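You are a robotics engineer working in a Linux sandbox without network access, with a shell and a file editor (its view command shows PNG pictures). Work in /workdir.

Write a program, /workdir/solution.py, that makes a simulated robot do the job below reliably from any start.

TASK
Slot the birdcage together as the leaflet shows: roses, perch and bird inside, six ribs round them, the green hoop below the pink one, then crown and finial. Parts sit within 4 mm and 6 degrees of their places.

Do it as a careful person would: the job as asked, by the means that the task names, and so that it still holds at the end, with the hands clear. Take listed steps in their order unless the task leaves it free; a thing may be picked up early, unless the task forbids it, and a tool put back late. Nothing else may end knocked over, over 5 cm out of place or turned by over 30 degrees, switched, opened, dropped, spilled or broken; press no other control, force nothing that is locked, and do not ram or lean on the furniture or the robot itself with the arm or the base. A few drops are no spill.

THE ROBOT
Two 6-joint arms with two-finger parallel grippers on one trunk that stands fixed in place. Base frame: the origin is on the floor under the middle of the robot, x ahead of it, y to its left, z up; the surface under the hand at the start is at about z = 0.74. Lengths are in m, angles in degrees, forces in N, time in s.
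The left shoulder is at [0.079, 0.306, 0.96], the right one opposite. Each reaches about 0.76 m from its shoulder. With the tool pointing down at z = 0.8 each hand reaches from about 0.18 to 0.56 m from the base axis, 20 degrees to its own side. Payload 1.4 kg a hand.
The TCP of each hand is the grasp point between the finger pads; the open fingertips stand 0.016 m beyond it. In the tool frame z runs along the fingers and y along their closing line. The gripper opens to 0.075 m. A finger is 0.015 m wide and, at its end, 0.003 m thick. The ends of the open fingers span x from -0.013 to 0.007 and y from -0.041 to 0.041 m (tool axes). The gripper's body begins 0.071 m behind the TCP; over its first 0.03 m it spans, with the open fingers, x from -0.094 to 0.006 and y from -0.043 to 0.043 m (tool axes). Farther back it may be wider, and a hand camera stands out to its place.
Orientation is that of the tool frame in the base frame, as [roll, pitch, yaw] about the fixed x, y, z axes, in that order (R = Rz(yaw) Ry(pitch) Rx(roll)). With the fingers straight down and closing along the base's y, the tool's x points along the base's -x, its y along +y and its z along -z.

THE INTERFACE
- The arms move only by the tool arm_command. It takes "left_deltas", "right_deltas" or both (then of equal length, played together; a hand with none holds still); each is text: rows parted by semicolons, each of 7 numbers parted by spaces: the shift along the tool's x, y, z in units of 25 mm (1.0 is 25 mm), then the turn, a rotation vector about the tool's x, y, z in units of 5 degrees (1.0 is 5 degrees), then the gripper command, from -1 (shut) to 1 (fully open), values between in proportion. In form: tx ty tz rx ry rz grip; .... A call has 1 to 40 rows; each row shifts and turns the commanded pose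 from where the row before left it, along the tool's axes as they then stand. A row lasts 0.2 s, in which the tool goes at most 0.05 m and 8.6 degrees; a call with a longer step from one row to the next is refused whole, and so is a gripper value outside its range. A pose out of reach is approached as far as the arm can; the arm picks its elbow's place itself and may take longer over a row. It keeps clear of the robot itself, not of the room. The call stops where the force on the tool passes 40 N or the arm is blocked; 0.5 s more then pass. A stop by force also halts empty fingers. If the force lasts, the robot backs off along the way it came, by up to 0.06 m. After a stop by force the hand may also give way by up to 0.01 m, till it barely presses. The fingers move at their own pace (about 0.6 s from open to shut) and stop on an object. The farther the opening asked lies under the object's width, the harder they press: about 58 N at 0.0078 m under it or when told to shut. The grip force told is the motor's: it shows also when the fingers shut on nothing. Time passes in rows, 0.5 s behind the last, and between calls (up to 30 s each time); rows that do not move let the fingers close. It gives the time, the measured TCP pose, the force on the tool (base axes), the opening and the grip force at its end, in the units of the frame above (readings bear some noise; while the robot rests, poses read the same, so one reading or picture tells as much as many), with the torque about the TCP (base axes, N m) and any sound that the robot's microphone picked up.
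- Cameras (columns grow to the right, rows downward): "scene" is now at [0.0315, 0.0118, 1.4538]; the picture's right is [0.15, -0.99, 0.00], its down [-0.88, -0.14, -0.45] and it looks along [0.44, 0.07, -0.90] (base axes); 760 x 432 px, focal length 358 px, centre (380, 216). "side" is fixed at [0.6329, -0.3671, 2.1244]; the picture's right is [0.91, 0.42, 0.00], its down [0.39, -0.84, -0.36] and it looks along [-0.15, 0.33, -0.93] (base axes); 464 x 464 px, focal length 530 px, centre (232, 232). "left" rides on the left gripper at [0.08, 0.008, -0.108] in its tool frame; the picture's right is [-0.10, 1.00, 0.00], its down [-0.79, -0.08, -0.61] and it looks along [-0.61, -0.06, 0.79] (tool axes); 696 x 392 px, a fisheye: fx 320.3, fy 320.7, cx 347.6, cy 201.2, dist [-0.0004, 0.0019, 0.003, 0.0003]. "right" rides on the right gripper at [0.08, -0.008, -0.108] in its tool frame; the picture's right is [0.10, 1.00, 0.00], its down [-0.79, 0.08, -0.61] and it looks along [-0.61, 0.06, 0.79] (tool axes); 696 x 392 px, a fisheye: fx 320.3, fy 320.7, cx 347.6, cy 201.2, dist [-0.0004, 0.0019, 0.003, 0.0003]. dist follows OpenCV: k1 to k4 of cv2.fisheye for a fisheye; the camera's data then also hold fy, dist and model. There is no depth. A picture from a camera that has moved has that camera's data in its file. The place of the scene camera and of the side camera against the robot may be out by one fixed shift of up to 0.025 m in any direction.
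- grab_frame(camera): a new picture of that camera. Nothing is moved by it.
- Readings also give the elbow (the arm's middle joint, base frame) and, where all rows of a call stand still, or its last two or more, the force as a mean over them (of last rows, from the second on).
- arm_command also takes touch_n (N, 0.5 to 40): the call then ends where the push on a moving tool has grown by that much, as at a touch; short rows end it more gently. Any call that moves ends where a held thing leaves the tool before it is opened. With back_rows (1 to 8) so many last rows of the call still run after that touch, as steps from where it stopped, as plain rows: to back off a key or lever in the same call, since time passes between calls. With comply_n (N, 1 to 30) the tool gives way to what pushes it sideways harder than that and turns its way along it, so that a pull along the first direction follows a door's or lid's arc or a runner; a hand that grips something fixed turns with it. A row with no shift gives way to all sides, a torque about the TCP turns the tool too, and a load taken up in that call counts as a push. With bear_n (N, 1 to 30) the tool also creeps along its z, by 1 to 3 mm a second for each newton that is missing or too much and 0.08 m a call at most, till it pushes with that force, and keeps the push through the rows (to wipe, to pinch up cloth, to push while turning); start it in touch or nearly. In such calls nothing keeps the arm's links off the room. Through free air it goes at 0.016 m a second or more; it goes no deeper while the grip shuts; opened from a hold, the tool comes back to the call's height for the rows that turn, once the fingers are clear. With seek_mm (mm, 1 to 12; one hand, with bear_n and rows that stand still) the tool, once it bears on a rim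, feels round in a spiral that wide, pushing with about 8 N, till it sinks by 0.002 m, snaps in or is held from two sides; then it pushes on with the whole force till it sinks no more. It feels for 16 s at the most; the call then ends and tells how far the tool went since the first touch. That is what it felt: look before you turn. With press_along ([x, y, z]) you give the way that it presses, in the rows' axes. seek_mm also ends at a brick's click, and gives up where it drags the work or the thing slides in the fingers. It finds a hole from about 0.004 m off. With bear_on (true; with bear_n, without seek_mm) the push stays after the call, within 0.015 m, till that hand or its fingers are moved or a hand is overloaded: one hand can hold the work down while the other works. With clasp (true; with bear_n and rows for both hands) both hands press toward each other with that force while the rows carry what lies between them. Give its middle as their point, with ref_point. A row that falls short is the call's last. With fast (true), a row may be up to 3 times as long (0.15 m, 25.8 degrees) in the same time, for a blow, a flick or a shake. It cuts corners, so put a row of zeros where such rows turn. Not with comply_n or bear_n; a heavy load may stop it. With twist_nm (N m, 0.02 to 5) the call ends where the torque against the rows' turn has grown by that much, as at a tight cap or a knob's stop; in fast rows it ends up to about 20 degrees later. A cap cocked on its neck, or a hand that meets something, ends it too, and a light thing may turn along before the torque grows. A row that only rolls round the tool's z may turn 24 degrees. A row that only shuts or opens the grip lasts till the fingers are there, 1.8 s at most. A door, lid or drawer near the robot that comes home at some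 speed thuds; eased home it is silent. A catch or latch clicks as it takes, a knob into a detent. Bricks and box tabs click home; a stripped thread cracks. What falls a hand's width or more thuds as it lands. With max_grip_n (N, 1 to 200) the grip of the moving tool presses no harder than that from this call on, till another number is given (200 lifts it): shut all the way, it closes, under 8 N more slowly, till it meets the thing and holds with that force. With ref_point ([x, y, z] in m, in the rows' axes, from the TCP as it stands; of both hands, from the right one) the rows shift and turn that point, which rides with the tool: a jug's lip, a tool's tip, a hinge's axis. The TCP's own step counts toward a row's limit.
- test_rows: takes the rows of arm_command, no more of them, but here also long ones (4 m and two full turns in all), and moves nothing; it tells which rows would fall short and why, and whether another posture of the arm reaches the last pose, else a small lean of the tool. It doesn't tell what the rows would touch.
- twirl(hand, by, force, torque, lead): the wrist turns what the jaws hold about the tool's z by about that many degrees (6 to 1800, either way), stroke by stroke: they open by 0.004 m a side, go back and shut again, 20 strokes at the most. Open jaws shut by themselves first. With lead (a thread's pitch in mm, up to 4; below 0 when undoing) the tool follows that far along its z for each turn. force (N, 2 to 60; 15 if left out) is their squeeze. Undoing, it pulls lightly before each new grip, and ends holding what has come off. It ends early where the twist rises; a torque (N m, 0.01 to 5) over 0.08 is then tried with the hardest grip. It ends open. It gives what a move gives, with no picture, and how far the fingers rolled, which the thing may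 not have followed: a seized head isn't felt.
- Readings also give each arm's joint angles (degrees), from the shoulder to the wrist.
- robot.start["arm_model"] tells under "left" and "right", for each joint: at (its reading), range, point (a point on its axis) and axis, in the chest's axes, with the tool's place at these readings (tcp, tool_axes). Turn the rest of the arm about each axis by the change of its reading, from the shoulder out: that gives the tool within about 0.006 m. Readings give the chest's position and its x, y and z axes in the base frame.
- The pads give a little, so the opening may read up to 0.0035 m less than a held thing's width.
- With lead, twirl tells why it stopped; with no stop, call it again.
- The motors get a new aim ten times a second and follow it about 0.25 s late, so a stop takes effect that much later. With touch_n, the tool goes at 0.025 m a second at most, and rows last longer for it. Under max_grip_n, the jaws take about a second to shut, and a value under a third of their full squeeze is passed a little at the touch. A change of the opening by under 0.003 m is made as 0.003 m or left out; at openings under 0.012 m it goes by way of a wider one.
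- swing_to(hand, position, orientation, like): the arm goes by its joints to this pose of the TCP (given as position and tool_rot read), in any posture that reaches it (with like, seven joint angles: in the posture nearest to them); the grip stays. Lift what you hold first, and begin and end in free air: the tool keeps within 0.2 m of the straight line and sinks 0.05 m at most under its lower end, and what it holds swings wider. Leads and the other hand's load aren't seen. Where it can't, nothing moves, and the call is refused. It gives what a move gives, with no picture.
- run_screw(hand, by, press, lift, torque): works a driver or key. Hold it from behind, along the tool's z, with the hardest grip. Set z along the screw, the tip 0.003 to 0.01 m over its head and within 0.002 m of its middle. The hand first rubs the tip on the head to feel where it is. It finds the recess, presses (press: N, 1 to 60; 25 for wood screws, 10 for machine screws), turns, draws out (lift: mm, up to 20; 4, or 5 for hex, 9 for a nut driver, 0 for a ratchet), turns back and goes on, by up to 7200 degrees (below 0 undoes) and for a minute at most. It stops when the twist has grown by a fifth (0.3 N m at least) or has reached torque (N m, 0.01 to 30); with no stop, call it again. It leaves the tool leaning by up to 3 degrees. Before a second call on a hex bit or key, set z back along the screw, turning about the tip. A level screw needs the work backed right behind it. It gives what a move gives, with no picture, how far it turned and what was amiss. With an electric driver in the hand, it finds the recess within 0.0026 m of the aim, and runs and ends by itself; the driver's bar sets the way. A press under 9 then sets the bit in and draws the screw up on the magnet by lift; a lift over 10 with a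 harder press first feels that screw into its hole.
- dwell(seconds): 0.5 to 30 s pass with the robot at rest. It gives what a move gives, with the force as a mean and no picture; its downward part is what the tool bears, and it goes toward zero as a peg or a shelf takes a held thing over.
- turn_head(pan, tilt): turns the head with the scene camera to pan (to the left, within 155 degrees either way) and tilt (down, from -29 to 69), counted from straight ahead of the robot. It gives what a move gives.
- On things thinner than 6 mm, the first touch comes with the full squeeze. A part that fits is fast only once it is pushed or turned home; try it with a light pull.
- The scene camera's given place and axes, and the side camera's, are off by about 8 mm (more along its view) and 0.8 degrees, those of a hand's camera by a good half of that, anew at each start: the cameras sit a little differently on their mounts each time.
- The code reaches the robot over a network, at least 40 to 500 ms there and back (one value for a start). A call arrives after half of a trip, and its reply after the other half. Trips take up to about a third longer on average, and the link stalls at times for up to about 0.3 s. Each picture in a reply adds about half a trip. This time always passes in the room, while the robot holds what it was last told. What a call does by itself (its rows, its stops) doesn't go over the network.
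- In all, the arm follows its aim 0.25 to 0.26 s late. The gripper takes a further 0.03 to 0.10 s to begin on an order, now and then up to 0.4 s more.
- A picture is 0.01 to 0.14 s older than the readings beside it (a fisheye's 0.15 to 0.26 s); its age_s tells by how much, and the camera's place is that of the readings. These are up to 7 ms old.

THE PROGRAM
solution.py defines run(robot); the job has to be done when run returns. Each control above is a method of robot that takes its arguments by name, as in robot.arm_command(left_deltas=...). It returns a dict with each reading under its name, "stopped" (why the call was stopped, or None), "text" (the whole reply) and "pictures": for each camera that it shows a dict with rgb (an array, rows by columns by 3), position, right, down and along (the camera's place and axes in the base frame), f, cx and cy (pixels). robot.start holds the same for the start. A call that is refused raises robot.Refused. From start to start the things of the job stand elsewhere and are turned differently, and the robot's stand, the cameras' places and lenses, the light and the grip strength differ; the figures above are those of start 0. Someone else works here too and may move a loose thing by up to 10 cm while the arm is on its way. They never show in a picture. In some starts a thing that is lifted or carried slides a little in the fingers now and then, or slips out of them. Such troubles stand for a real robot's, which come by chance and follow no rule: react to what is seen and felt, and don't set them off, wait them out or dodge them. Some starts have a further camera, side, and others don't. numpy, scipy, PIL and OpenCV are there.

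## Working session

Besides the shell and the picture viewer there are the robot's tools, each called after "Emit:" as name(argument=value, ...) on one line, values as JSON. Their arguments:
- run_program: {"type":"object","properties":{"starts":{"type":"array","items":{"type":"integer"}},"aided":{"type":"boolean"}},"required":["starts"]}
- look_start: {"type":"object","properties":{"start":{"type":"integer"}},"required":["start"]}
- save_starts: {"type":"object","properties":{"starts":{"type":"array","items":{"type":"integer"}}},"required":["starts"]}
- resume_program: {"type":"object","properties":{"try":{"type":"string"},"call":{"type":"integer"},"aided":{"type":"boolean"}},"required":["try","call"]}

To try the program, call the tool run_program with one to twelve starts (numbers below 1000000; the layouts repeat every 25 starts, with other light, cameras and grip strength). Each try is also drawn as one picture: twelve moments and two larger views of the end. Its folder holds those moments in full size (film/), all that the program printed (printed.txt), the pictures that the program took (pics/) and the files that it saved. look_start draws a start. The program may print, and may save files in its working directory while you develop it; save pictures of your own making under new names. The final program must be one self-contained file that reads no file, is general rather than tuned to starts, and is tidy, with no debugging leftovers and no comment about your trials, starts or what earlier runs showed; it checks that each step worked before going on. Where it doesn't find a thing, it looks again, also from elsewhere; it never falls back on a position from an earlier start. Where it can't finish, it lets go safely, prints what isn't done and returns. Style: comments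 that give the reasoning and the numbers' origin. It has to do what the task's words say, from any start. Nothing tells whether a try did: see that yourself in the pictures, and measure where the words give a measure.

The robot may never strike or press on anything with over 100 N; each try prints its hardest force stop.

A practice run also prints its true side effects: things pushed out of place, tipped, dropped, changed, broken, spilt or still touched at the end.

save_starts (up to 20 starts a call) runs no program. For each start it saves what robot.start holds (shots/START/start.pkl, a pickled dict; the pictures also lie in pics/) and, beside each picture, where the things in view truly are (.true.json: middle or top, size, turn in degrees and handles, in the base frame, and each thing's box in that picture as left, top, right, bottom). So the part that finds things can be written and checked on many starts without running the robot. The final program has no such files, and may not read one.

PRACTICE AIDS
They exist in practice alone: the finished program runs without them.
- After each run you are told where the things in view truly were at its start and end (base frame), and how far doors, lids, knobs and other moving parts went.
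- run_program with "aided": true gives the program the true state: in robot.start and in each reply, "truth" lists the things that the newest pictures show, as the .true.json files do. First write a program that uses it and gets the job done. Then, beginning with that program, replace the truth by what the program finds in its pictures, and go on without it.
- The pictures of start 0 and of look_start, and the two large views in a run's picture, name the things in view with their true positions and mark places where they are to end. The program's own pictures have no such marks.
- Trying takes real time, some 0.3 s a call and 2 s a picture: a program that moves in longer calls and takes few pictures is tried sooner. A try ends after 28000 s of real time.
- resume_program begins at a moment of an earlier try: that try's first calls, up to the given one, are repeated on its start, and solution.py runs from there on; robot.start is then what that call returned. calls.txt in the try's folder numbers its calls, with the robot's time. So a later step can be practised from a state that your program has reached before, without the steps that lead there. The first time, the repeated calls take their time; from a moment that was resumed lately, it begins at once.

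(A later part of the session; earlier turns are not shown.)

```bash
cd /workdir && cat src/f_fit.py
```

```text
# ----------------------------------------------------------------------------------------------
# Fitting a shape's outline to the edges in one or more pictures
# ----------------------------------------------------------------------------------------------

def likeness(rgb, colour):
    """From 0 to 1: how well white-balanced colours go with an entry (or array of entries) of COLOURS."""
    log, entry = np.log(np.maximum(rgb, 0) + 0.04), COLOUR_TABLE[colour]
    light = np.log(np.maximum(rgb.mean(-1), 0) + 0.04)
    off = (((log[..., 0] - log[..., 1] - entry[..., 0]) / entry[..., 2]) ** 2
           + ((log[..., 2] - log[..., 1] - entry[..., 1]) / entry[..., 3]) ** 2
           + ((light - np.clip(light, entry[..., 4], entry[..., 5])) / 0.2) ** 2)
    return np.exp(-0.5 * np.maximum(off - 1, 0))


def behind_balls(eye, rays, distance, balls):
    offsets = np.reshape(balls[0], (-1, 3)) - eye
    along = rays @ offsets.T
    return ((np.sum(offsets ** 2, 1) - along ** 2 < np.square(balls[1])) & (along > balls[1])
            & (along < np.reshape(distance, (-1, 1)))).any(1)


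def in_sight(eye, points, screens, balls, slack=1.0):
    rays, distance = unit(points - eye), np.linalg.norm(points - eye, axis=1)
    free = ~behind_balls(eye, rays, distance, balls)
    for solid, T in screens:
        free[free] = solid.cast(T, eye, rays[free])[0] > distance[free] - slack
    return free


def unhidden(view, points, screens, slack=1.0):
    """Which points the camera sees past the arms and the given (solid, pose) pairs."""
    free = view.shows(view.pixels(points))
    free[free] = in_sight(view.T[:3, 3], points[free], screens, view.arms, slack)
    return free


def outline(solid, T, view, screens=(), pitch=2.0):
    """Visible outline points about pitch pixels apart: place, outward direction, colour inside, roughness."""
    eye = view.T[:3, 3]
    local_eye = (eye - T[:3, 3]) @ T[:3, :3]
    points, outward, colours = [], [], []
    for corners, middle, colour in zip(solid.corners, solid.middles, solid.colours):
        sight, offsets = unit(middle - local_eye), corners - local_eye
        right = unit(np.array([sight[1] - 0.3 * sight[2], 0.5 * sight[2] - sight[0], 0.3 * sight[0] - 0.5 * sight[1]]))
        flat = offsets @ np.array([right, np.cross(sight, right)]).T / np.maximum(offsets @ sight, 1)[:, None] * view.f[0]
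        loop = cv2.convexHull(flat.astype(np.float32), returnPoints=False)[:, 0]
        loop = np.r_[loop, loop[0]]
        way = np.r_[0, np.cumsum(np.linalg.norm(np.diff(flat[loop], axis=0), axis=1) + 1e-9)]
        stops = np.arange(min(pitch, way[-1]) / 2, way[-1], pitch)
        k = np.searchsorted(way, stops) - 1
        edges = corners[loop[k + 1]] - corners[loop[k]]
        found = corners[loop[k]] + edges * ((stops - way[k]) / (way[k + 1] - way[k]))[:, None]
        points.append(found)
        outward.append(np.cross(edges, found - local_eye))
        colours.append(np.full(len(found), colour))
    local, colours = np.vstack(points), np.concatenate(colours)
    points, outward = carry(T, local), unit(np.vstack(outward)) @ T[:3, :3].T
    distance = np.linalg.norm(points - eye, axis=1)
    pixel = (distance / view.f[0])[:, None] * outward
    keep = solid.cast(T, eye, unit(points + 1.0 * pixel - eye))[1] != colours
    reach, inside = solid.cast(T, eye, unit(points[keep] - 1.0 * pixel[keep] - eye))
    keep[keep] = (inside == colours[keep]) & (reach > distance[keep] - 0.6 * solid.radius - 3)
    for side in (-2, 2):
        keep[keep] = unhidden(view, points[keep] + side * pixel[keep], screens)
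    return points[keep], outward[keep], colours[keep], solid.rough(local[keep])


GRID_LINE = -1      # in place of a colour: a thin light line on the mat rather than an edge


def edge_strength(line, colours):
    """Along rows of colours half a pixel apart: a signal that peaks at edges, and each place's worth as one."""
    inside, outside = (line[:, :-8] + line[:, 1:-7]) / 2, (line[:, 8:] + line[:, 7:-1]) / 2
    change, tint = line[:, 6:-2] + line[:, 5:-3] - line[:, 3:-5] - line[:, 2:-6], unit(inside + outside + 0.05)
    size = np.sqrt(np.sum(change ** 2, -1) + 3 * np.sum(np.cross(change, tint) ** 2, -1))
    # Thin lines and shadows leave the tint alike on both sides, so tint counts more than brightness.
    jump = outside - inside
    contrast = np.sqrt(np.sum(jump ** 2, -1) + 12 * np.sum(np.cross(jump, tint) ** 2, -1))
    contrast /= np.linalg.norm(inside + outside, axis=-1) / 2 + 0.15
    weight = (contrast ** 2 / (contrast ** 2 + 0.2 ** 2) * (0.15 + 0.85 * likeness(inside, colours[:, None]))
              * (1 - 0.5 * likeness(outside, colours[:, None])))
    return size, weight


def line_strength(line):
    light = np.log(line.sum(-1) + 0.1)
    ridge = (light[:, 3:-5] + light[:, 4:-4] + light[:, 5:-3]) / 3 - (light[:, :-8] + light[:, 8:]) / 2
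    sides = np.minimum(*(likeness(side, COLOUR_NAMES.index("mat")) for side in (line[:, :-8], line[:, 8:])))
    return ridge, sides * np.maximum(ridge, 0) ** 2 / (ridge ** 2 + 0.035 ** 2)


def edge_candidates(view, pixels, normals, colours, reach):
    """The four likeliest edges on each search line: offsets (px) and weights from 0 to 1."""
    step = 0.5
    offsets = np.arange(-reach - 3, reach + 3.01, step)
    spots, along = pixels[:, None] + offsets[:, None] * normals[:, None], normals[:, None, ::-1] * [1, -1]
    if colours[0] == GRID_LINE:
        size, weight = line_strength(sum(sample(view.balanced, spots + k * along) for k in (-2.4, -0.8, 0.8, 2.4)) / 4)
    else:
        size, weight = edge_strength(sum(sample(view.balanced, spots + k * along) for k in (-0.5, 0.5)) / 2, colours)
    before, here, after = size[:, :-2], size[:, 1:-1], size[:, 2:]
    weight = weight[:, 1:-1] * ((here > before) & (here >= after))
    places = offsets[5:-5] + step * np.clip((before - after) / np.minimum(2 * (before + after - 2 * here), -1e-9), -1, 1)
    best = np.argsort(-weight, 1)[:, :4]
    return np.take_along_axis(places, best, 1), np.take_along_axis(weight, best, 1)


Fit = collections.namedtuple("Fit", "T covariance support count weakest")


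def fit_edges(outlines, guess, covariance, rounds=4, tries=1500):
    """The pose near guess whose outlines lie best on edges. outlines(T) gives (view, outline) pairs.

    covariance is the guess's, for a step about its origin. support is the share of all points that found their edge,
    weakest the least such share of any one outline that has points enough to tell."""
    dice, prior = np.random.default_rng(1), np.linalg.inv(covariance)
    T, spread = guess, covariance
    for round_ in range(rounds):
        J, places, weights, blur = [], [], [], []
        for view, (points, outward, colours, rough) in outlines(T):
            if len(points):
                pixels = view.pixels(points)
                normals = view.pixels(points + 0.1 * outward) - pixels
                scale = np.linalg.norm(normals, axis=1) * 10
                J.append(np.c_[outward, np.radians(np.cross(points - T[:3, 3], outward))] * scale[:, None])
                reach = int(np.clip(2.5 * np.sqrt(np.sum(J[-1] @ spread * J[-1], 1).max()) + 3, 4, 40))
                found = edge_candidates(view, pixels, unit(normals), colours, reach)
                places.append(found[0]), weights.append(found[1]), blur.append(rough * scale)
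        if sum(map(len, J)) < 12:
            return Fit(guess, covariance, 0.0, 0, 0.0)
        ends = np.cumsum([len(rows) for rows in J])[:-1]
        J, places, weights, blur = np.vstack(J), np.vstack(places), np.vstack(weights), np.concatenate(blur)
        home, x = step_between(T, guess), np.zeros(6)
        # Neighbouring points err together: about ten of them count as one measurement.
        worth = 0.1
        if round_ < rounds - 2:
            some = slice(None, None, len(J) // 150 + 1)
            cloud = spread
            for width in (2.5, 1.8, 1.3):
                steps = np.vstack([x, x + dice.standard_normal((tries, 6)) @ np.linalg.cholesky(cloud).T])
                miss = ((steps @ J[some].T)[..., None] - places[some]).astype(np.float32)
                score = (weights[some] * np.exp(-0.5 * miss ** 2 / (width ** 2 + blur[some, None] ** 2))).max(2).mean(1)
                score = 3 * worth * len(J) * score - 0.5 * np.sum((steps - home) @ prior * (steps - home), 1)
                top = steps[np.argsort(-score)[:25]]
                x, cloud = top[0], (top - top[0]).T @ (top - top[0]) / len(top) + 0.003 * spread
        for width in (1.5, 1.5, 1.0, 1.0, 0.8, 0.8):
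            variance = (width ** 2 + blur ** 2)[:, None]
            miss = places - (J @ x)[:, None]
            match = weights * np.exp(-0.5 * miss ** 2 / variance)
            share = worth * match / (match.sum(1, keepdims=True) + 0.12) / (0.4 ** 2 + blur[:, None] ** 2)
            H = (J.T * share.sum(1)) @ J + prior
            x = x + np.linalg.solve(H, J.T @ (share * miss).sum(1) + prior @ (home - x))
        T, spread = nudged(T, x), 0.12 * spread + 4 * np.linalg.inv(H)
    support = np.minimum(1.6 * (weights * np.exp(-0.5 * miss ** 2 / (1.2 ** 2 + blur[:, None] ** 2))).max(1), 1)
    weakest = min([support.mean()] + [some.mean() for some in np.split(support, ends) if len(some) >= 25])
    return Fit(T, np.linalg.inv(H), support.mean(), len(J), weakest)


def fit_solid(solid, guess, covariance, views, screens=(), **options):
    """Each view brings its own fingers as screens; further screens are whatever else may stand in the way."""
    pitch = 2.0 if solid.radius < 50 else 3.5
    return fit_edges(lambda T: [(v, outline(solid, T, v, [*v.screens, *screens], pitch)) for v in views],
                     guess, covariance, **options)


def line_marks(a, b, colour):
    """Points 1 mm apart on a sharp edge or a grid line, as rows of place, tangent, outward direction and colour."""
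    a, b = np.array(a, float), np.array(b, float)
    count = int(np.linalg.norm(b - a))
    return np.c_[a + (np.arange(count)[:, None] + 0.5) / count * (b - a),
                 np.tile(np.r_[unit(b - a), np.cross(unit(b - a), Z), colour], (count, 1))]


def box_marks(sides, z, colour, angle=0):
    corners = carry(pose(turn(Z * angle)), [(sides[i], sides[j], z) for i, j in ((0, 2), (1, 2), (1, 3), (0, 3), (0, 2))])
    return np.vstack([line_marks(a, b, COLOUR_NAMES.index(colour)) for a, b in zip(corners, corners[1:])])


def circle_marks(centre, radius, colour):
    out = heading(np.arange(0, 360, 57.3 / radius))
    return np.c_[centre + radius * out, np.cross(Z, out), out, np.full(len(out), COLOUR_NAMES.index(colour))]


EDGE_MARKS = np.vstack([box_marks(MAT, 0, "mat"), box_marks(RACK, RACK_TOP, "wood"), box_marks(STRIP, STRIP_TOP, "wood")])
GRID_MARKS = np.vstack([line_marks((x, GRID[2], 0), (x, GRID[3], 0), GRID_LINE) for x in range(GRID[0], GRID[1] + 1, CELL)]
                       + [line_marks((GRID[0], y, 0), (GRID[1], y, 0), GRID_LINE) for y in range(GRID[2], GRID[3] + 1, CELL)])
FLOOR_MARKS = np.vstack([circle_marks(Z * FLOOR_TOP, FLOOR_RADIUS, "white"), circle_marks(Z * FLOOR_TOP, 3.55, "hole")]
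                        + [circle_marks(heading(angle) * ROSE_RADIUS + Z * FLOOR_TOP, 2.6, "hole") for angle in ROSE_ANGLES]
                        + [box_marks((SLOT_RADIUS - 8.1, SLOT_RADIUS + 8.1, -2, 2), FLOOR_TOP, "hole", angle)
                           for angle in SLOT_ANGLES])
LOCATED = 0.58          # a true fit of the board has a support of 0.65 to 0.95, one that is a cell off about 0.5


def marks_outline(marks, T, view, screens):
    """Those of the marks, carried by T, that a picture shows, in the form of an outline."""
    points, colours = carry(T, marks[:, :3]), marks[:, 9].astype(int)
    tangents, outward = marks[:, 3:6] @ T[:3, :3].T, marks[:, 6:9] @ T[:3, :3].T
    eye, pixels = view.T[:3, 3], view.pixels(points)
    across = unit(np.cross(tangents, points - eye))
    squeeze, scale = np.sum(across * outward, 1), view.f[0] / np.linalg.norm(points - eye, axis=1)
    # Thinned out evenly in the picture; the floor's holes count most, as they are what the parts go into.
    sorts = [colours == GRID_LINE, colours == COLOUR_NAMES.index("hole")]
    pitch, width, rough = (np.select(sorts, values, rest) for values, rest in (([9, 1.5], 5), ([2.9, 1.8], 10), ([0, 0.1], 0.6)))
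    way = np.cumsum(np.minimum(np.linalg.norm(view.pixels(points + tangents) - pixels, axis=1) / pitch, 1))
    keep = (np.diff(np.floor(way), prepend=0) > 0) & view.shows(pixels, 6) & (np.abs(squeeze) * scale * width > 1)
    keep[keep] = unhidden(view, points[keep] + 0.3 * Z, [*view.screens, *screens], 3)
    return points[keep], (across * np.sign(squeeze)[:, None])[keep], colours[keep], rough[keep]


def fit_move(outlines, guess, covariance, rounds, tries=1500):
    """The move that brings (view, outline) pairs, all as one, onto edges. covariance is for steps about the origin."""
    return fit_edges(lambda T: [(view, (carry(T, points), outward @ T[:3, :3].T, *rest))
                                for view, (points, outward, *rest) in outlines], guess, covariance, rounds, tries)


def landmark_outline(solid, T, view, things):
    """The outline of a thing that has some play where it stands, and so counts for less than the board's marks."""
    *shape, rough = outline(solid, T, view, view.screens + [thing for thing in things if thing[1] is not T], 6.0)
    return (*shape, rough + 1.0)


def locate_camera(view, covariance, screens, floor=None, landmarks=()):
    """Fits the board into a picture taken from about view.T, with the cage's floor if its pose is given, and with
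    any landmarks, which are (solid, pose) pairs. Returns a Fit of the camera's pose."""
    lines, *edges = [(view, marks_outline(marks, T, view, screens))
                     for marks, T in ((GRID_MARKS, np.eye(4)), (EDGE_MARKS, np.eye(4)), (FLOOR_MARKS, floor)) if T is not None]
    edges += [(view, landmark_outline(solid, T, view, screens)) for solid, T in landmarks]
    # The edges say which cell of the grid it is; the grid then gives the fine fit.
    eye, T = view.T[:3, 3], np.eye(4)
    covariance = spread_at(covariance, -eye)
    if np.trace(covariance[:3, :3]) > 3 * 3.0 ** 2:
        coarse = fit_move(edges, T, covariance, 4)
        T, covariance = coarse.T, np.linalg.inv(np.linalg.inv(12 * coarse.covariance) + np.linalg.inv(covariance))
    fit = fit_move([*edges, lines], T, covariance, 3, 600)
    return fit._replace(T=inverse(fit.T) @ view.T, covariance=spread_at(fit.covariance, eye))


# Where the hand cameras are meant to sit, as the start's data give it. Each is really some mm off.
MOUNT = {"left": pose(turn([-28.47, -31.37, 91.74]), [79.9, 7.7, -107.6]),
         "right": pose(turn([-30.55, -27.71, 81.08]), [79.9, -7.7, -107.6])}


def find_mount(hand, views):
    """The camera's true place on the gripper, from the outline of the open fingers in its own pictures."""
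    def finger_edges(view, T):
        z, low = np.arange(15, -48, -1.0), np.arange(15, -20, -0.7)
        thick, back = np.interp(-z, -FINGER[:, 0], FINGER[:, 2]), np.interp(low, [-20, -10, 0, 8, 16],
                                                                            [-31.8, -25.6, -19.2, -12.6, -5.4])
        points, outward = [], []
        for side in (-1, 1):
            for curve, out in ((np.c_[0 * z + FINGER_FRONT, side * (view.opening / 2 + thick), z], side * Y),
                               (np.c_[back, 0 * low + side * view.opening / 2, low], -side * Y)):
                curve = carry(T, curve)
                across = unit(np.cross(np.gradient(curve, axis=0), curve - view.T[:3, 3]))
                points.append(curve), outward.append(across * np.sign(across @ out)[:, None])
        points = np.vstack(points)
        return points, np.vstack(outward), np.full(len(points), COLOUR_NAMES.index("dark")), np.zeros(len(points))

    views = [copy.copy(view) for view in views]
    for view in views:
        view.T = MOUNT[hand]
    fit = fit_edges(lambda T: [(v, finger_edges(v, T)) for v in views], np.eye(4),
                    spread_at(spread_of(4.5, 0.3), -MOUNT[hand][:3, 3]), 5)
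    return inverse(fit.T) @ MOUNT[hand], fit.support
```

```bash
cd /workdir && cat src/k_plan.py src/g_room.py
```

```text
# ----------------------------------------------------------------------------------------------
# Planning. A part goes to its place in the hand that picks it up if one grasp serves at both ends;
# else it is stood where, and turned as, it can be taken better, or it changes hands in the air.
# ----------------------------------------------------------------------------------------------

PICK_LIFT = 30
SIGHT = np.array([-0.33, 0, 0.94])        # in the tool: the camera's best line of sight, clear of the fingertips

Meeting = collections.namedtuple("Meeting", "cost hold giver_tool taker")
Relay = collections.namedtuple("Relay", "cost hold stance")


def either_hand(room, *what):
    return sorted((stance for hand in HANDS for stance in stances(room, hand, *what)), key=lambda s: s.cost)


def direct_pick(picks, placings):
    """The cheapest pick whose hand and grasp also serve at the place, as (cost, pick), or None."""
    best = best_of_each(placings)
    pairs = [(pick.cost + best[key].cost, pick) for key, pick in best_of_each(picks).items() if key in best]
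    return min(pairs, key=lambda pair: pair[0], default=None)


@functools.lru_cache(2)
def giving_poses(hand):
    """Easy poses in the space that both arms share (base frame), with a cost that keeps the part low over the table."""
    turns = [tool_turn(*angles) for angles in itertools.product(range(-180, 180, 20), (15, 35, 55, 75), range(-90, 91, 30))]
    spots = np.array(list(itertools.product((290, 345, 400), range(-160, 161, 80), (830, 870, 920, 980))), float)
    poses = np.tile(np.eye(4), (len(spots), len(turns), 1, 1))
    poses[..., :3, :3], poses[..., :3, 3] = turns, spots[:, None]
    poses = poses.reshape(-1, 4, 4)
    reach = np.minimum(*(joints_for(hand, T)[1] for T in (poses, backed(poses))))
    poses, reach = poses[reach > 15], reach[reach > 15]
    return poses, 25 / np.minimum(reach, 35) + (poses[:, 2, 3] - 830) / 100 + (400 - poses[:, 0, 3]) / 150


def gap_between_grippers(relative, widths):
    """The least gap while the taker comes in open and shuts, and the giver opens. relative: taker in giver."""
    gap = np.inf
    for giver, taker, back in ((SPARE, 0, 0), (0, SPARE, 0), (0, SPARE, 18), (0, 0, 0), (SPARE, 0, -18)):
        (a, r), (b, s) = (gripper_balls(round(min(w + spare, WIDEST))) for w, spare in zip(widths, (giver, taker)))
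        gap = min(gap, (cdist(a + Z * min(back, 0), carry(relative, b - Z * max(back, 0))) - r[:, None] - s).min())
        if gap < 4:
            break
    return gap


def near_any(poses, others, mm, degrees):
    """Which of an array of poses lie within so many mm and degrees of one of the others."""
    others = np.reshape(others, (-1, 4, 4))
    cosines = (np.einsum("aij,bij->ab", poses[:, :3, :3], others[:, :3, :3]) - 1) / 2
    return ((cdist(poses[:, :3, 3], others[:, :3, 3]) < mm) & (cosines > np.cos(np.radians(degrees)))).any(1)


def blindness(eyes, points):
    """A cost for each pose of a hand's camera that misses its point, or has too little mat in view to be located by it."""
    mat = np.tile(np.mgrid[-200:141:40, -440:441:40, :1].reshape(3, -1).T, (len(eyes), 1, 1))
    seen = (np.concatenate([points[:, None], mat], 1) - eyes[:, None, :3, 3]) @ eyes[:, :3, :3]
    outside = np.maximum(angle_between(seen, seen * [1, 0, 1]) - 33, angle_between(seen * [1, 0, 1], Z) - 53)
    steradians = 40 ** 2 * eyes[:, 2, 3] * np.sum((outside[:, 1:] < 0) / np.linalg.norm(seen[:, 1:], axis=-1) ** 3, 1)
    return np.clip(outside[:, 0] / 10, 0, 2) + 1.2 * (steradians < 0.12)


def find_meeting(room, kind, holds, takings, shunned=()):
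    """The best way to pass a part from one of the holds to one of the takings of the other hand, or None.

    shunned are tool poses that the giver keeps away from."""
    solid, turns = SOLIDS[kind], twins(kind)[::3 if kind in ROUND else 1]
    pairs = [(hold.cost + taking.cost, hold, taking, inverse(hold.grasp.G) @ twin @ taking.grasp.G)
             for hold in best_of_each(holds).values() for taking in best_of_each(takings).values()
             if hold.hand != taking.hand for twin in turns]
    # Two grippers can't come from nearly the same side; and the further apart they hold, the safer.
    pairs = sorted((p for p in pairs if p[3][2, 2] < 0.6), key=lambda p: p[0] + 30 / (10 + np.linalg.norm(p[3][:3, 3])))
    givers, found, tried = {}, [], 0
    for cost, hold, taking, relative in pairs[:3000]:
        gap = gap_between_grippers(relative, (hold.grasp.width, taking.grasp.width))
        if gap < 4:
            continue
        if hold.hand not in givers:
            poses, costs = giving_poses(hold.hand)
            poses = inverse(room.board) @ poses
            clear = room.roughly_clear(poses, 20) & ~near_any(poses, shunned, 70, 35)
            givers[hold.hand] = poses[clear], costs[clear]
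        poses, costs = givers[hold.hand]
        takers = poses @ relative
        reach = np.minimum(*(joints_for(taking.hand, room.board @ T)[1] for T in (takers, backed(takers))))
        those = np.nonzero(reach > 12)[0]
        those = those[room.roughly_clear(takers[those], 20) & room.roughly_clear(backed(takers[those]), 15)]
        # The taker's camera should have the mat behind the part, and not the bright wall.
        costs = cost + 15 / min(gap, 25) + costs + 25 / np.clip(reach, 1, 35) + 1.5 * (takers[:, 2, :3] @ SIGHT + 1)
        opening, load = min(taking.grasp.width + SPARE, WIDEST), (solid, inverse(hold.grasp.G))
        for k in those[np.argsort(costs[those])[:12]]:
            (a, r), (b, s) = (arm_balls(hand, room.board, T[None], WIDEST) for hand, T in ((hold.hand, poses[k]), (taking.hand, takers[k])))
            arms_apart = gaps_to_arm(a[:, r > 20], r[r > 20], (b[0, s > 20], s[s > 20])).min() > 10
            if (arms_apart and room.clearance(hold.hand, np.array([poses[k], backed(poses[k])]), 40, load).min() > 18
                    and room.clearance(taking.hand, np.array([takers[k], backed(takers[k])]), opening).min() > 15):
                found.append(Meeting(costs[k], hold, poses[k], taking._replace(tool=takers[k], opening=opening, away=-takers[k, :3, 2])))
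                break
        tried += 1
        if len(found) >= 8 or tried > (40 if found else 200):
            break
    return min(found, key=lambda m: m.cost, default=None)


def go_betweens(kind, held, placings):
    """Holds of the other hand that leave room both for the present hold and for one that serves at the place."""
    def go_together(a, b):
        relatives = inverse(a.G) @ twins(kind)[::3 if kind in ROUND else 1] @ b.G
        return any(T[2, 2] < 0 and gap_between_grippers(T, (a.width, b.width)) > 6 for T in relatives)

    onward = [s.grasp for s in best_of_each(placings).values() if s.hand == held.hand][:6]
    return [Stance(g.cost / 2, OTHER[held.hand], g, None, None, None) for g in GRASPS[kind]
            if go_together(held.grasp, g) and any(go_together(g, last) for last in onward)]


def free_spots(room, kind):
    """Places on the bare mat with room round them, those midway between the arms first, no two close together."""
    radius = min(SOLIDS[kind].radius, 35)
    spots = np.array([(x, y, 0.0) for x in range(-190, 121, 15) for y in range(-400, 401, 15)])
    spots = spots[in_box(spots, MAT, -radius - 8)]
    space = room.tree.query(spots)[0] - radius
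    base = carry(room.board, spots)
    cost = np.hypot((base[:, 0] - 400) / 120, base[:, 1] / 200) + 15 / np.clip(space, 1, 40)
    chosen = []
    for k in np.argsort(cost):
        if space[k] > 8 and all(np.linalg.norm(spots[k] - spot) > 70 for spot in chosen):
            chosen.append(spots[k])
    return chosen[:7]


def find_relay(room, kind, holds, placings, rests, margin=1.0):
    """The best way to set a part down, from one of the holds and in one of the rests, to be taken straight to its place."""
    solid, found = SOLIDS[kind], []
    holds, placing_grasps = best_of_each(holds), list({id(s.grasp): s.grasp for s in placings}.values())[:16]
    for number, spot in enumerate(free_spots(room, kind)):
        for rest in rests:
            for yaw in range(0, 1 if kind in ROUND and abs(rest[2, 2]) > 0.99 else 360, 30):
                R = turn(Z * yaw) @ rest
                T = pose(R, spot - (R @ solid.middle) * [1, 1, 0] - Z * (solid.all_corners @ R[2]).min())
                onward = direct_pick(either_hand(room, kind, T, PICK_LIFT, placing_grasps), placings)
                for hand in {hand for hand, _ in holds} if onward else ():
                    grasps = [hold.grasp for hold in holds.values() if hold.hand == hand][:8]
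                    for stance in stances(room, hand, kind, T, PICK_LIFT, grasps, margin)[:20]:
                        hold = holds[hand, id(stance.grasp)]
                        found.append(Relay(hold.cost + stance.cost + onward[0] + 0.2 * number, hold, stance))
        if found:
            break
    return min(found, key=lambda r: r.cost, default=None)


def find_put_down(room, hand, kind, P, opening):
    """The stance that brings a held part lowest onto a free spot of the mat, however it then tips over, or None."""
    solid, found = SOLIDS[kind], []
    turns = np.array([tool_turn(*angles) for angles in itertools.product(range(-180, 180, 20), range(0, 81, 10), range(-90, 91, 30))])
    corners, middle = place_all(np.array([pose(R) for R in turns]), carry(P, solid.all_corners)), turns @ carry(P, solid.middle)
    lowest = corners[..., 2].min(1)
    for number, spot in enumerate(free_spots(room, kind)):
        tools = np.tile(np.eye(4), (len(turns), 1, 1))
        tools[:, :3, :3], tools[:, :3, 3] = turns, spot - np.c_[middle[:, :2], lowest]
        those = np.nonzero(np.minimum(*(joints_for(hand, room.board @ T)[1] for T in (tools, backed(tools)))) > 7)[0]
        those = those[room.roughly_clear(tools[those], 3)]
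        costs = (middle[:, 2] - lowest) / 10 + turns[:, 2, 2] + 0.3 * number
        those = those[np.argsort(costs[those])[:60]]
        those = those[np.minimum(room.clearance(hand, tools[those], opening, (solid, P)),
                                 room.clearance(hand, backed(tools[those]), opening)) > 2]
        found += [Stance(costs[k], hand, None, tools[k], opening, -turns[k, :, 2]) for k in those[:1]]
    return min(found, key=lambda s: s.cost, default=None)


def at_rest(kind, T, eye):
    """A fitted pose of a loose part, set right by what is known of how things lie. eye is where it was seen from."""
    solid, axis = SOLIDS[kind], T[:3, 2]
    if kind in ROUND:
        # Its spin is free, and is chosen so that its y is level. A tilt that is close to a rest is that rest.
        tilt, level = angle_between(axis, Z), np.ptp(support_under(carry(T, solid.skin(5.0)))) == 0
        rest = min((rest[1] for rest in RESTS[kind]), key=lambda rest: abs(rest - tilt))
        tilt = rest if abs(rest - tilt) < 5 and (level or rest % 180 == 0) else tilt
        R = turn(Z * np.degrees(np.arctan2(axis[1], axis[0])) * (tilt % 180 != 0)) @ turn(Y * tilt)
        T = pose(R, carry(T, solid.middle) - R @ solid.middle)
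    if kind in PEG_DEPTH and axis[2] > 0.97 and T[2, 3] - support_under(T[:3, 3]) < 4:
        return T                                                                # its peg is in a hole
    # A picture tells the distance least well, so the part slides along the line of sight till it just touches.
    points = carry(T, np.vstack([solid.skin(), solid.all_corners]))
    sunk, afloat = ((points[:, 2] - support_under(points, grow)).min() for grow in (-2.5, 2.5))
    sight = unit(eye - T[:3, 3])
    return shifted(T, -(sunk if -8 < sunk < 0 else afloat if 0 < afloat < 3 else 0) * sight / max(sight[2], 0.5))


def vantages(room, hand, now, points, screens, balls, across, shunned):
    """Tool poses from which a hand's camera sees these points past screens and balls, best first.

    With across, a direction from which another camera looks, the best ones look at right angles to that.
    shunned are tool poses to keep away from."""
    turns = np.array([tool_turn(*angles) for angles in itertools.product(range(-180, 180, 15), range(0, 61, 12))])
    poses, costs, middle = [], [], points.mean(0)
    for distance, aside in itertools.product((170, 220, 270, 330, 400), (0, -0.4, 0.4)):
        sight = turns @ unit(SIGHT + Y * aside)
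        T = np.tile(np.eye(4), (len(turns), 1, 1))
        T[:, :3, :3], T[:, :3, 3] = turns, middle - distance * sight - turns @ MOUNT[hand][:3, 3]
        cost = distance / 100 + abs(aside) + np.abs(angle_between(sight, -Z) - (30 if across is None else 55)) / 30
        poses.append(T), costs.append(cost + (0 if across is None else 3 * (sight @ unit(across)) ** 2))
    poses, costs = np.concatenate(poses), np.concatenate(costs)
    joints, reach = joints_for(hand, room.board @ poses)
    costs += np.abs(joints - joints_for(hand, room.board @ now)[0]).max(1) / 100 + near_any(poses, shunned, 60, 20)
    those = np.nonzero(reach > 8)[0]
    those = those[room.roughly_clear(poses[those], 22)]
    those = those[np.argsort(costs[those])[:150]]
    those = those[room.clearance(hand, poses[those], 50) > 20][:40]
    for k in those:
        costs[k] += 4 * (1 - in_sight(carry(poses[k], MOUNT[hand][:3, 3]), points, screens, balls).mean())
    return poses[those[np.argsort(costs[those])]]
# ----------------------------------------------------------------------------------------------
# Clearance. An arm is a set of balls; what stands around is a cloud of surface points.
# ----------------------------------------------------------------------------------------------

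CAMERA_RADIUS = 22


@functools.lru_cache(256)
def gripper_balls(opening):
    """Centres in the tool's frame and radii, for the fingers, the body, the camera and its stalk."""
    balls, z = [], 14.8
    while z > -62:
        back, thick = (np.interp(-z, -FINGER[:, 0], FINGER[:, k]) for k in (1, 2))
        r = thick / 2
        count = int((FINGER_FRONT - back - thick) / max(4, 1.4 * r)) + 2
        balls += [(x, side * (opening / 2 + r), z, r)
                  for x in np.linspace(FINGER_FRONT - r, back + r, count) for side in (-1, 1)]
        z -= max(3.5, 1.3 * r)
    balls += [(x, y, -75, 16) for x in (-8, -30, -52, -76) for y in (-35, -12, 12, 35)]
    balls += [(-44, 0, z, 32) for z in (-105, -130, -155, -180)]
    balls += [(x, 0, -120, 10) for x in (0, 15, 30, 45, 60)] + [(82, y, -110, CAMERA_RADIUS) for y in (-6, 6)]
    balls = np.array(balls)
    return balls[:, :3], balls[:, 3]


OUTERMOST = np.array([[0, 0, 14, 0], [82, 0, -110, CAMERA_RADIUS], [-44, 0, -180, 32],
                      *([x, y, -75, 16] for x in (-8, -76) for y in (-35, 35))], float)


def place_all(poses, points):
    return points @ np.swapaxes(poses[:, :3, :3], 1, 2) + poses[:, None, :3, 3]


def arm_balls(hand, board, poses, opening, load=None):
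    """The whole arm's balls in the board's frame, for an array of tool poses. load: a solid and its pose in the tool."""
    points, axes, _ = chain(hand, joints_for(hand, board @ poses)[0])
    shoulder, elbow, wrist, fork = points[:, 1], points[:, 2], points[:, 3], points[:, 4]
    links = np.stack([shoulder + s * (elbow - shoulder) for s in (0.4, 0.7, 1)]
                     + [elbow + s * (wrist - elbow) for s in (0.2, 0.4, 0.6, 0.8, 1)]
                     + [fork + out * axes[:, 4] for out in (35, 62)], 1)               # the wrist's yaw motor
    centres, radii = gripper_balls(round(opening))
    if load is not None:
        skin = carry(load[1], load[0].skin(5.0))
        centres, radii = np.r_[centres, skin], np.r_[radii, np.zeros(len(skin))]
    return (np.concatenate([place_all(poses, centres), carry(inverse(board), links)], 1),
            np.r_[radii, 48, 48, 52, 48, 45, 45, 42, 42, 38, 42])


def gaps_to_arm(centres, radii, other_arm):
    """The gap from each ball of each row to another arm's balls.

    The robot refuses to bring two arms' links, which are the balls over 35 mm, within some 30 mm of each other."""
    others, sizes = other_arm
    links, their_links = radii > 35, sizes > 35
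    apart = (cdist(centres.reshape(-1, 3), others) - sizes).reshape(*centres.shape[:2], -1)
    return np.minimum(apart[..., their_links].min(-1) - 30 * links, apart[..., ~their_links].min(-1) - 8 * links) - radii


BEAM_FRONT, BEAM_Z = 165, (790, 856)      # base frame: the beam that both arms stand on, as their cameras see it
BEAM = Solid([(block([-50, BEAM_FRONT], [-450, 450], BEAM_Z), "dark")])
LEAFLET_FRONT = MAT[1] + 45               # the leaflet stands behind the mat


class Room:
    """What a hand has to keep clear of: things as (solid, pose) pairs, and perhaps the other arm's balls."""

    CUBE, CUBES, CORNER = 5, (140, 280, 70), np.array([-400, -700, -30])

    def __init__(self, board, things, other_arm=None):
        self.board, self.other_arm = board, other_arm
        self.tree = cKDTree(np.vstack([np.zeros((0, 3))] + [carry(T, solid.skin()) for solid, T in things]),
                            leafsize=32, balanced_tree=False, compact_nodes=False)
        self.field = np.zeros(self.CUBES, np.float32)         # distances from the cubes' middles, filled in as needed

    def _distance(self, points, slack=0.0):
        return np.minimum(self.tree.query(points, eps=slack, distance_upper_bound=95)[0], 95)

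    def _rough_distance(self, points):
        cubes = np.clip(((points - self.CORNER) / self.CUBE).astype(int), 0, np.array(self.CUBES) - 1)
        index = np.ravel_multi_index(np.moveaxis(cubes, -1, 0), self.CUBES)
        new = np.unique(index[self.field.flat[index] == 0])
        middles = (np.transpose(np.unravel_index(new, self.CUBES)) + 0.5) * self.CUBE + self.CORNER
        self.field.flat[new] = self._distance(middles, 0.15)
        return self.field.flat[index]

    def ball_gaps(self, centres, radii, exact_under=None):
        """The gap round each ball of each row. It is exact for the row's nearest balls, or else under exact_under."""
        gap = self._rough_distance(centres) - radii
        near = gap < (np.minimum(gap.min(1, keepdims=True), 25) if exact_under is None else exact_under) + self.CUBE
        gap[near] = self._distance(centres[near]) - radii[np.nonzero(near)[1]]
        # It does no harm if a fingertip or a load grazes the mat, so for them it counts as a little lower.
        gap = np.minimum(gap, centres[..., 2] - ground_under(centres) - radii + 2.5 * (radii < 3))
        gap = np.minimum(gap, np.maximum(LEAFLET_FRONT - centres[..., 0], centres[..., 2] - 350) - radii)
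        x, _, z = np.moveaxis(carry(self.board, centres), -1, 0)
        # The robot refuses to bring a gripper within some 13 mm of the beam; the cameras' balls hold 5 of these already.
        beam = np.hypot(np.maximum(x - BEAM_FRONT, 0), z - np.clip(z, *BEAM_Z)) - np.where(radii == CAMERA_RADIUS, 8, 13)
        gap = np.minimum(gap, beam - radii)
        return gap if self.other_arm is None or not len(gap) else np.minimum(gap, gaps_to_arm(centres, radii, self.other_arm))

    def gaps(self, centres, radii):
        """The least gap for each row of balls; gaps over 30 mm aren't told apart."""
        return np.minimum(self.ball_gaps(centres, radii).min(1), 30)

    def roughly_clear(self, poses, margin):
        """A quick first sieve for tool poses, by the gripper's outermost balls alone."""
        return self.gaps(place_all(poses, OUTERMOST[:, :3]), OUTERMOST[:, 3]) > margin

    def clearance(self, hand, poses, opening, load=None):
        """For each tool pose the least gap round the arm and its load."""
        return self.gaps(*arm_balls(hand, self.board, poses, opening, load)) if len(poses) else np.zeros(0)


def straight(A, B, step=10.0):
    """Poses on the straight way from A to B, without A."""
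    change = step_between(A, B)
    count = int(max(np.linalg.norm(change[:3]) / step, np.linalg.norm(change[3:]) / 3)) + 1
    return np.array([nudged(A, change * k / count) for k in range(1, count + 1)])


def evenly(a, b):
    """Postures at most 2 degrees apart that turn each joint evenly from a to b, without a."""
    count = int(np.abs(b - a).max() / 2) + 1
    return a + np.arange(1, count + 1)[:, None] / count * (b - a)


def grow_route(starts, goals, free):
    """Postures from one of the starts to one of the goals with free(a, b) between each two, or None.

    Two trees grow towards random postures and towards each other till they meet (RRT-Connect)."""
    trees, dice = [[[q] for q in starts], [[q] for q in goals]], np.random.default_rng(2)

    def extend(tree, target):
        route = min(tree, key=lambda r: np.abs(r[-1] - target).max())
        for q in [*evenly(route[-1], target)[5:-1:6], target]:
            if not free(route[-1], q):
                return route, False
            route = [*route, q]
            tree.append(route)
        return route, True

    for k in range(400):
        target = starts[0] + dice.random() * (goals[0] - starts[0]) + dice.normal(0, 15 + k / 10, 6)
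        one, _ = extend(trees[k % 2], np.clip(target, JOINT_LOW + 20, JOINT_HIGH - 10))
        two, met = extend(trees[1 - k % 2], one[-1])
        if met:
            rest = (one + two[-2::-1])[::-1 if k % 2 else 1]
            route = [rest.pop(0)]
            while rest:
                rest = rest[next(j for j in reversed(range(len(rest))) if j == 0 or free(route[-1], rest[j])):]
                route.append(rest.pop(0))
            return route
    return None


def find_way(room, hand, A, B, opening, load, roundabout, share=1.0):
    """A way from A to B that stays in reach and keeps its distance from everything, or None. Without
    roundabout only plain ways are tried: up or back, across, and down.

    The hand and its load keep 20 mm off and the arm's links 28, or a share of that. Near either end a ball may come
    12 mm closer than it is there, but no closer than the closest of them; further on it has to gain room steadily."""
    ends, radii = arm_balls(hand, room.board, np.array([A, B]), opening, load)
    gaps, wanted = room.ball_gaps(ends, radii, 40), np.where(radii > 25, 28, 20) * share
    at_ends = np.maximum(gaps.min(1, keepdims=True), gaps - 12 / share ** 2) - 1.5
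    least_room = min(3.0, *joints_for(hand, room.board @ np.array([A, B]))[1]) - 1
    # The hand stays over the table, away from the robot's trunk and head.
    x, _, z = carry(room.board, [A[:3, 3], B[:3, 3]]).T
    least_x, most_z = min(200, *x - 30), max(1150, *z + 30)

    def fine(way):
        x, _, z = carry(room.board, way[:, :3, 3]).T
        if joints_for(hand, room.board @ way)[1].min() < least_room or x.min() < least_x or z.max() > most_z:
            return False
        for k in range(min(4, len(way))):
            centres = arm_balls(hand, room.board, way[k::4], opening, load)[0]
            away = np.linalg.norm(centres[:, None] - ends, axis=-1)
            need = np.minimum(wanted, (at_ends + 0.25 * share * np.maximum(away - 25, 0)).min(1))
            if (room.ball_gaps(centres, radii, need) < need).any():
                return False
        return True

    def poses(postures):
        return inverse(room.board) @ chain(hand, postures)[2]

    def exits(T):
        """Postures that a straight move up or back along the fingers leads to."""
        moves = ((40, 0), (15, 40), (90, 0), (60, 60), (150, 0), (130, 70), (220, 30))
        stops = [U for up, back in moves for U in [shifted(T, Z * up - T[:3, 2] * back)] if fine(straight(T, U))]
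        return joints_for(hand, room.board @ np.array([T, *stops]))[0]

    def free(a, b):
        return fine(poses(evenly(a, b)))

    starts, goals = exits(A), exits(B)
    pairs = sorted(itertools.product(starts, goals), key=lambda p: np.abs(np.diff([starts[0], *p, goals[0]], axis=0)).max(1).sum())
    route = next((pair for pair in pairs if free(*pair)), None) or roundabout and grow_route(starts, goals, free)
    if not route:
        return find_way(room, hand, A, B, opening, load, True, 0.5) if roundabout and share == 1 else None
    return np.concatenate([straight(A, poses(route[0])), *(poses(evenly(a, b)) for a, b in zip(route, route[1:])),
                           straight(poses(route[-1]), B)])
```

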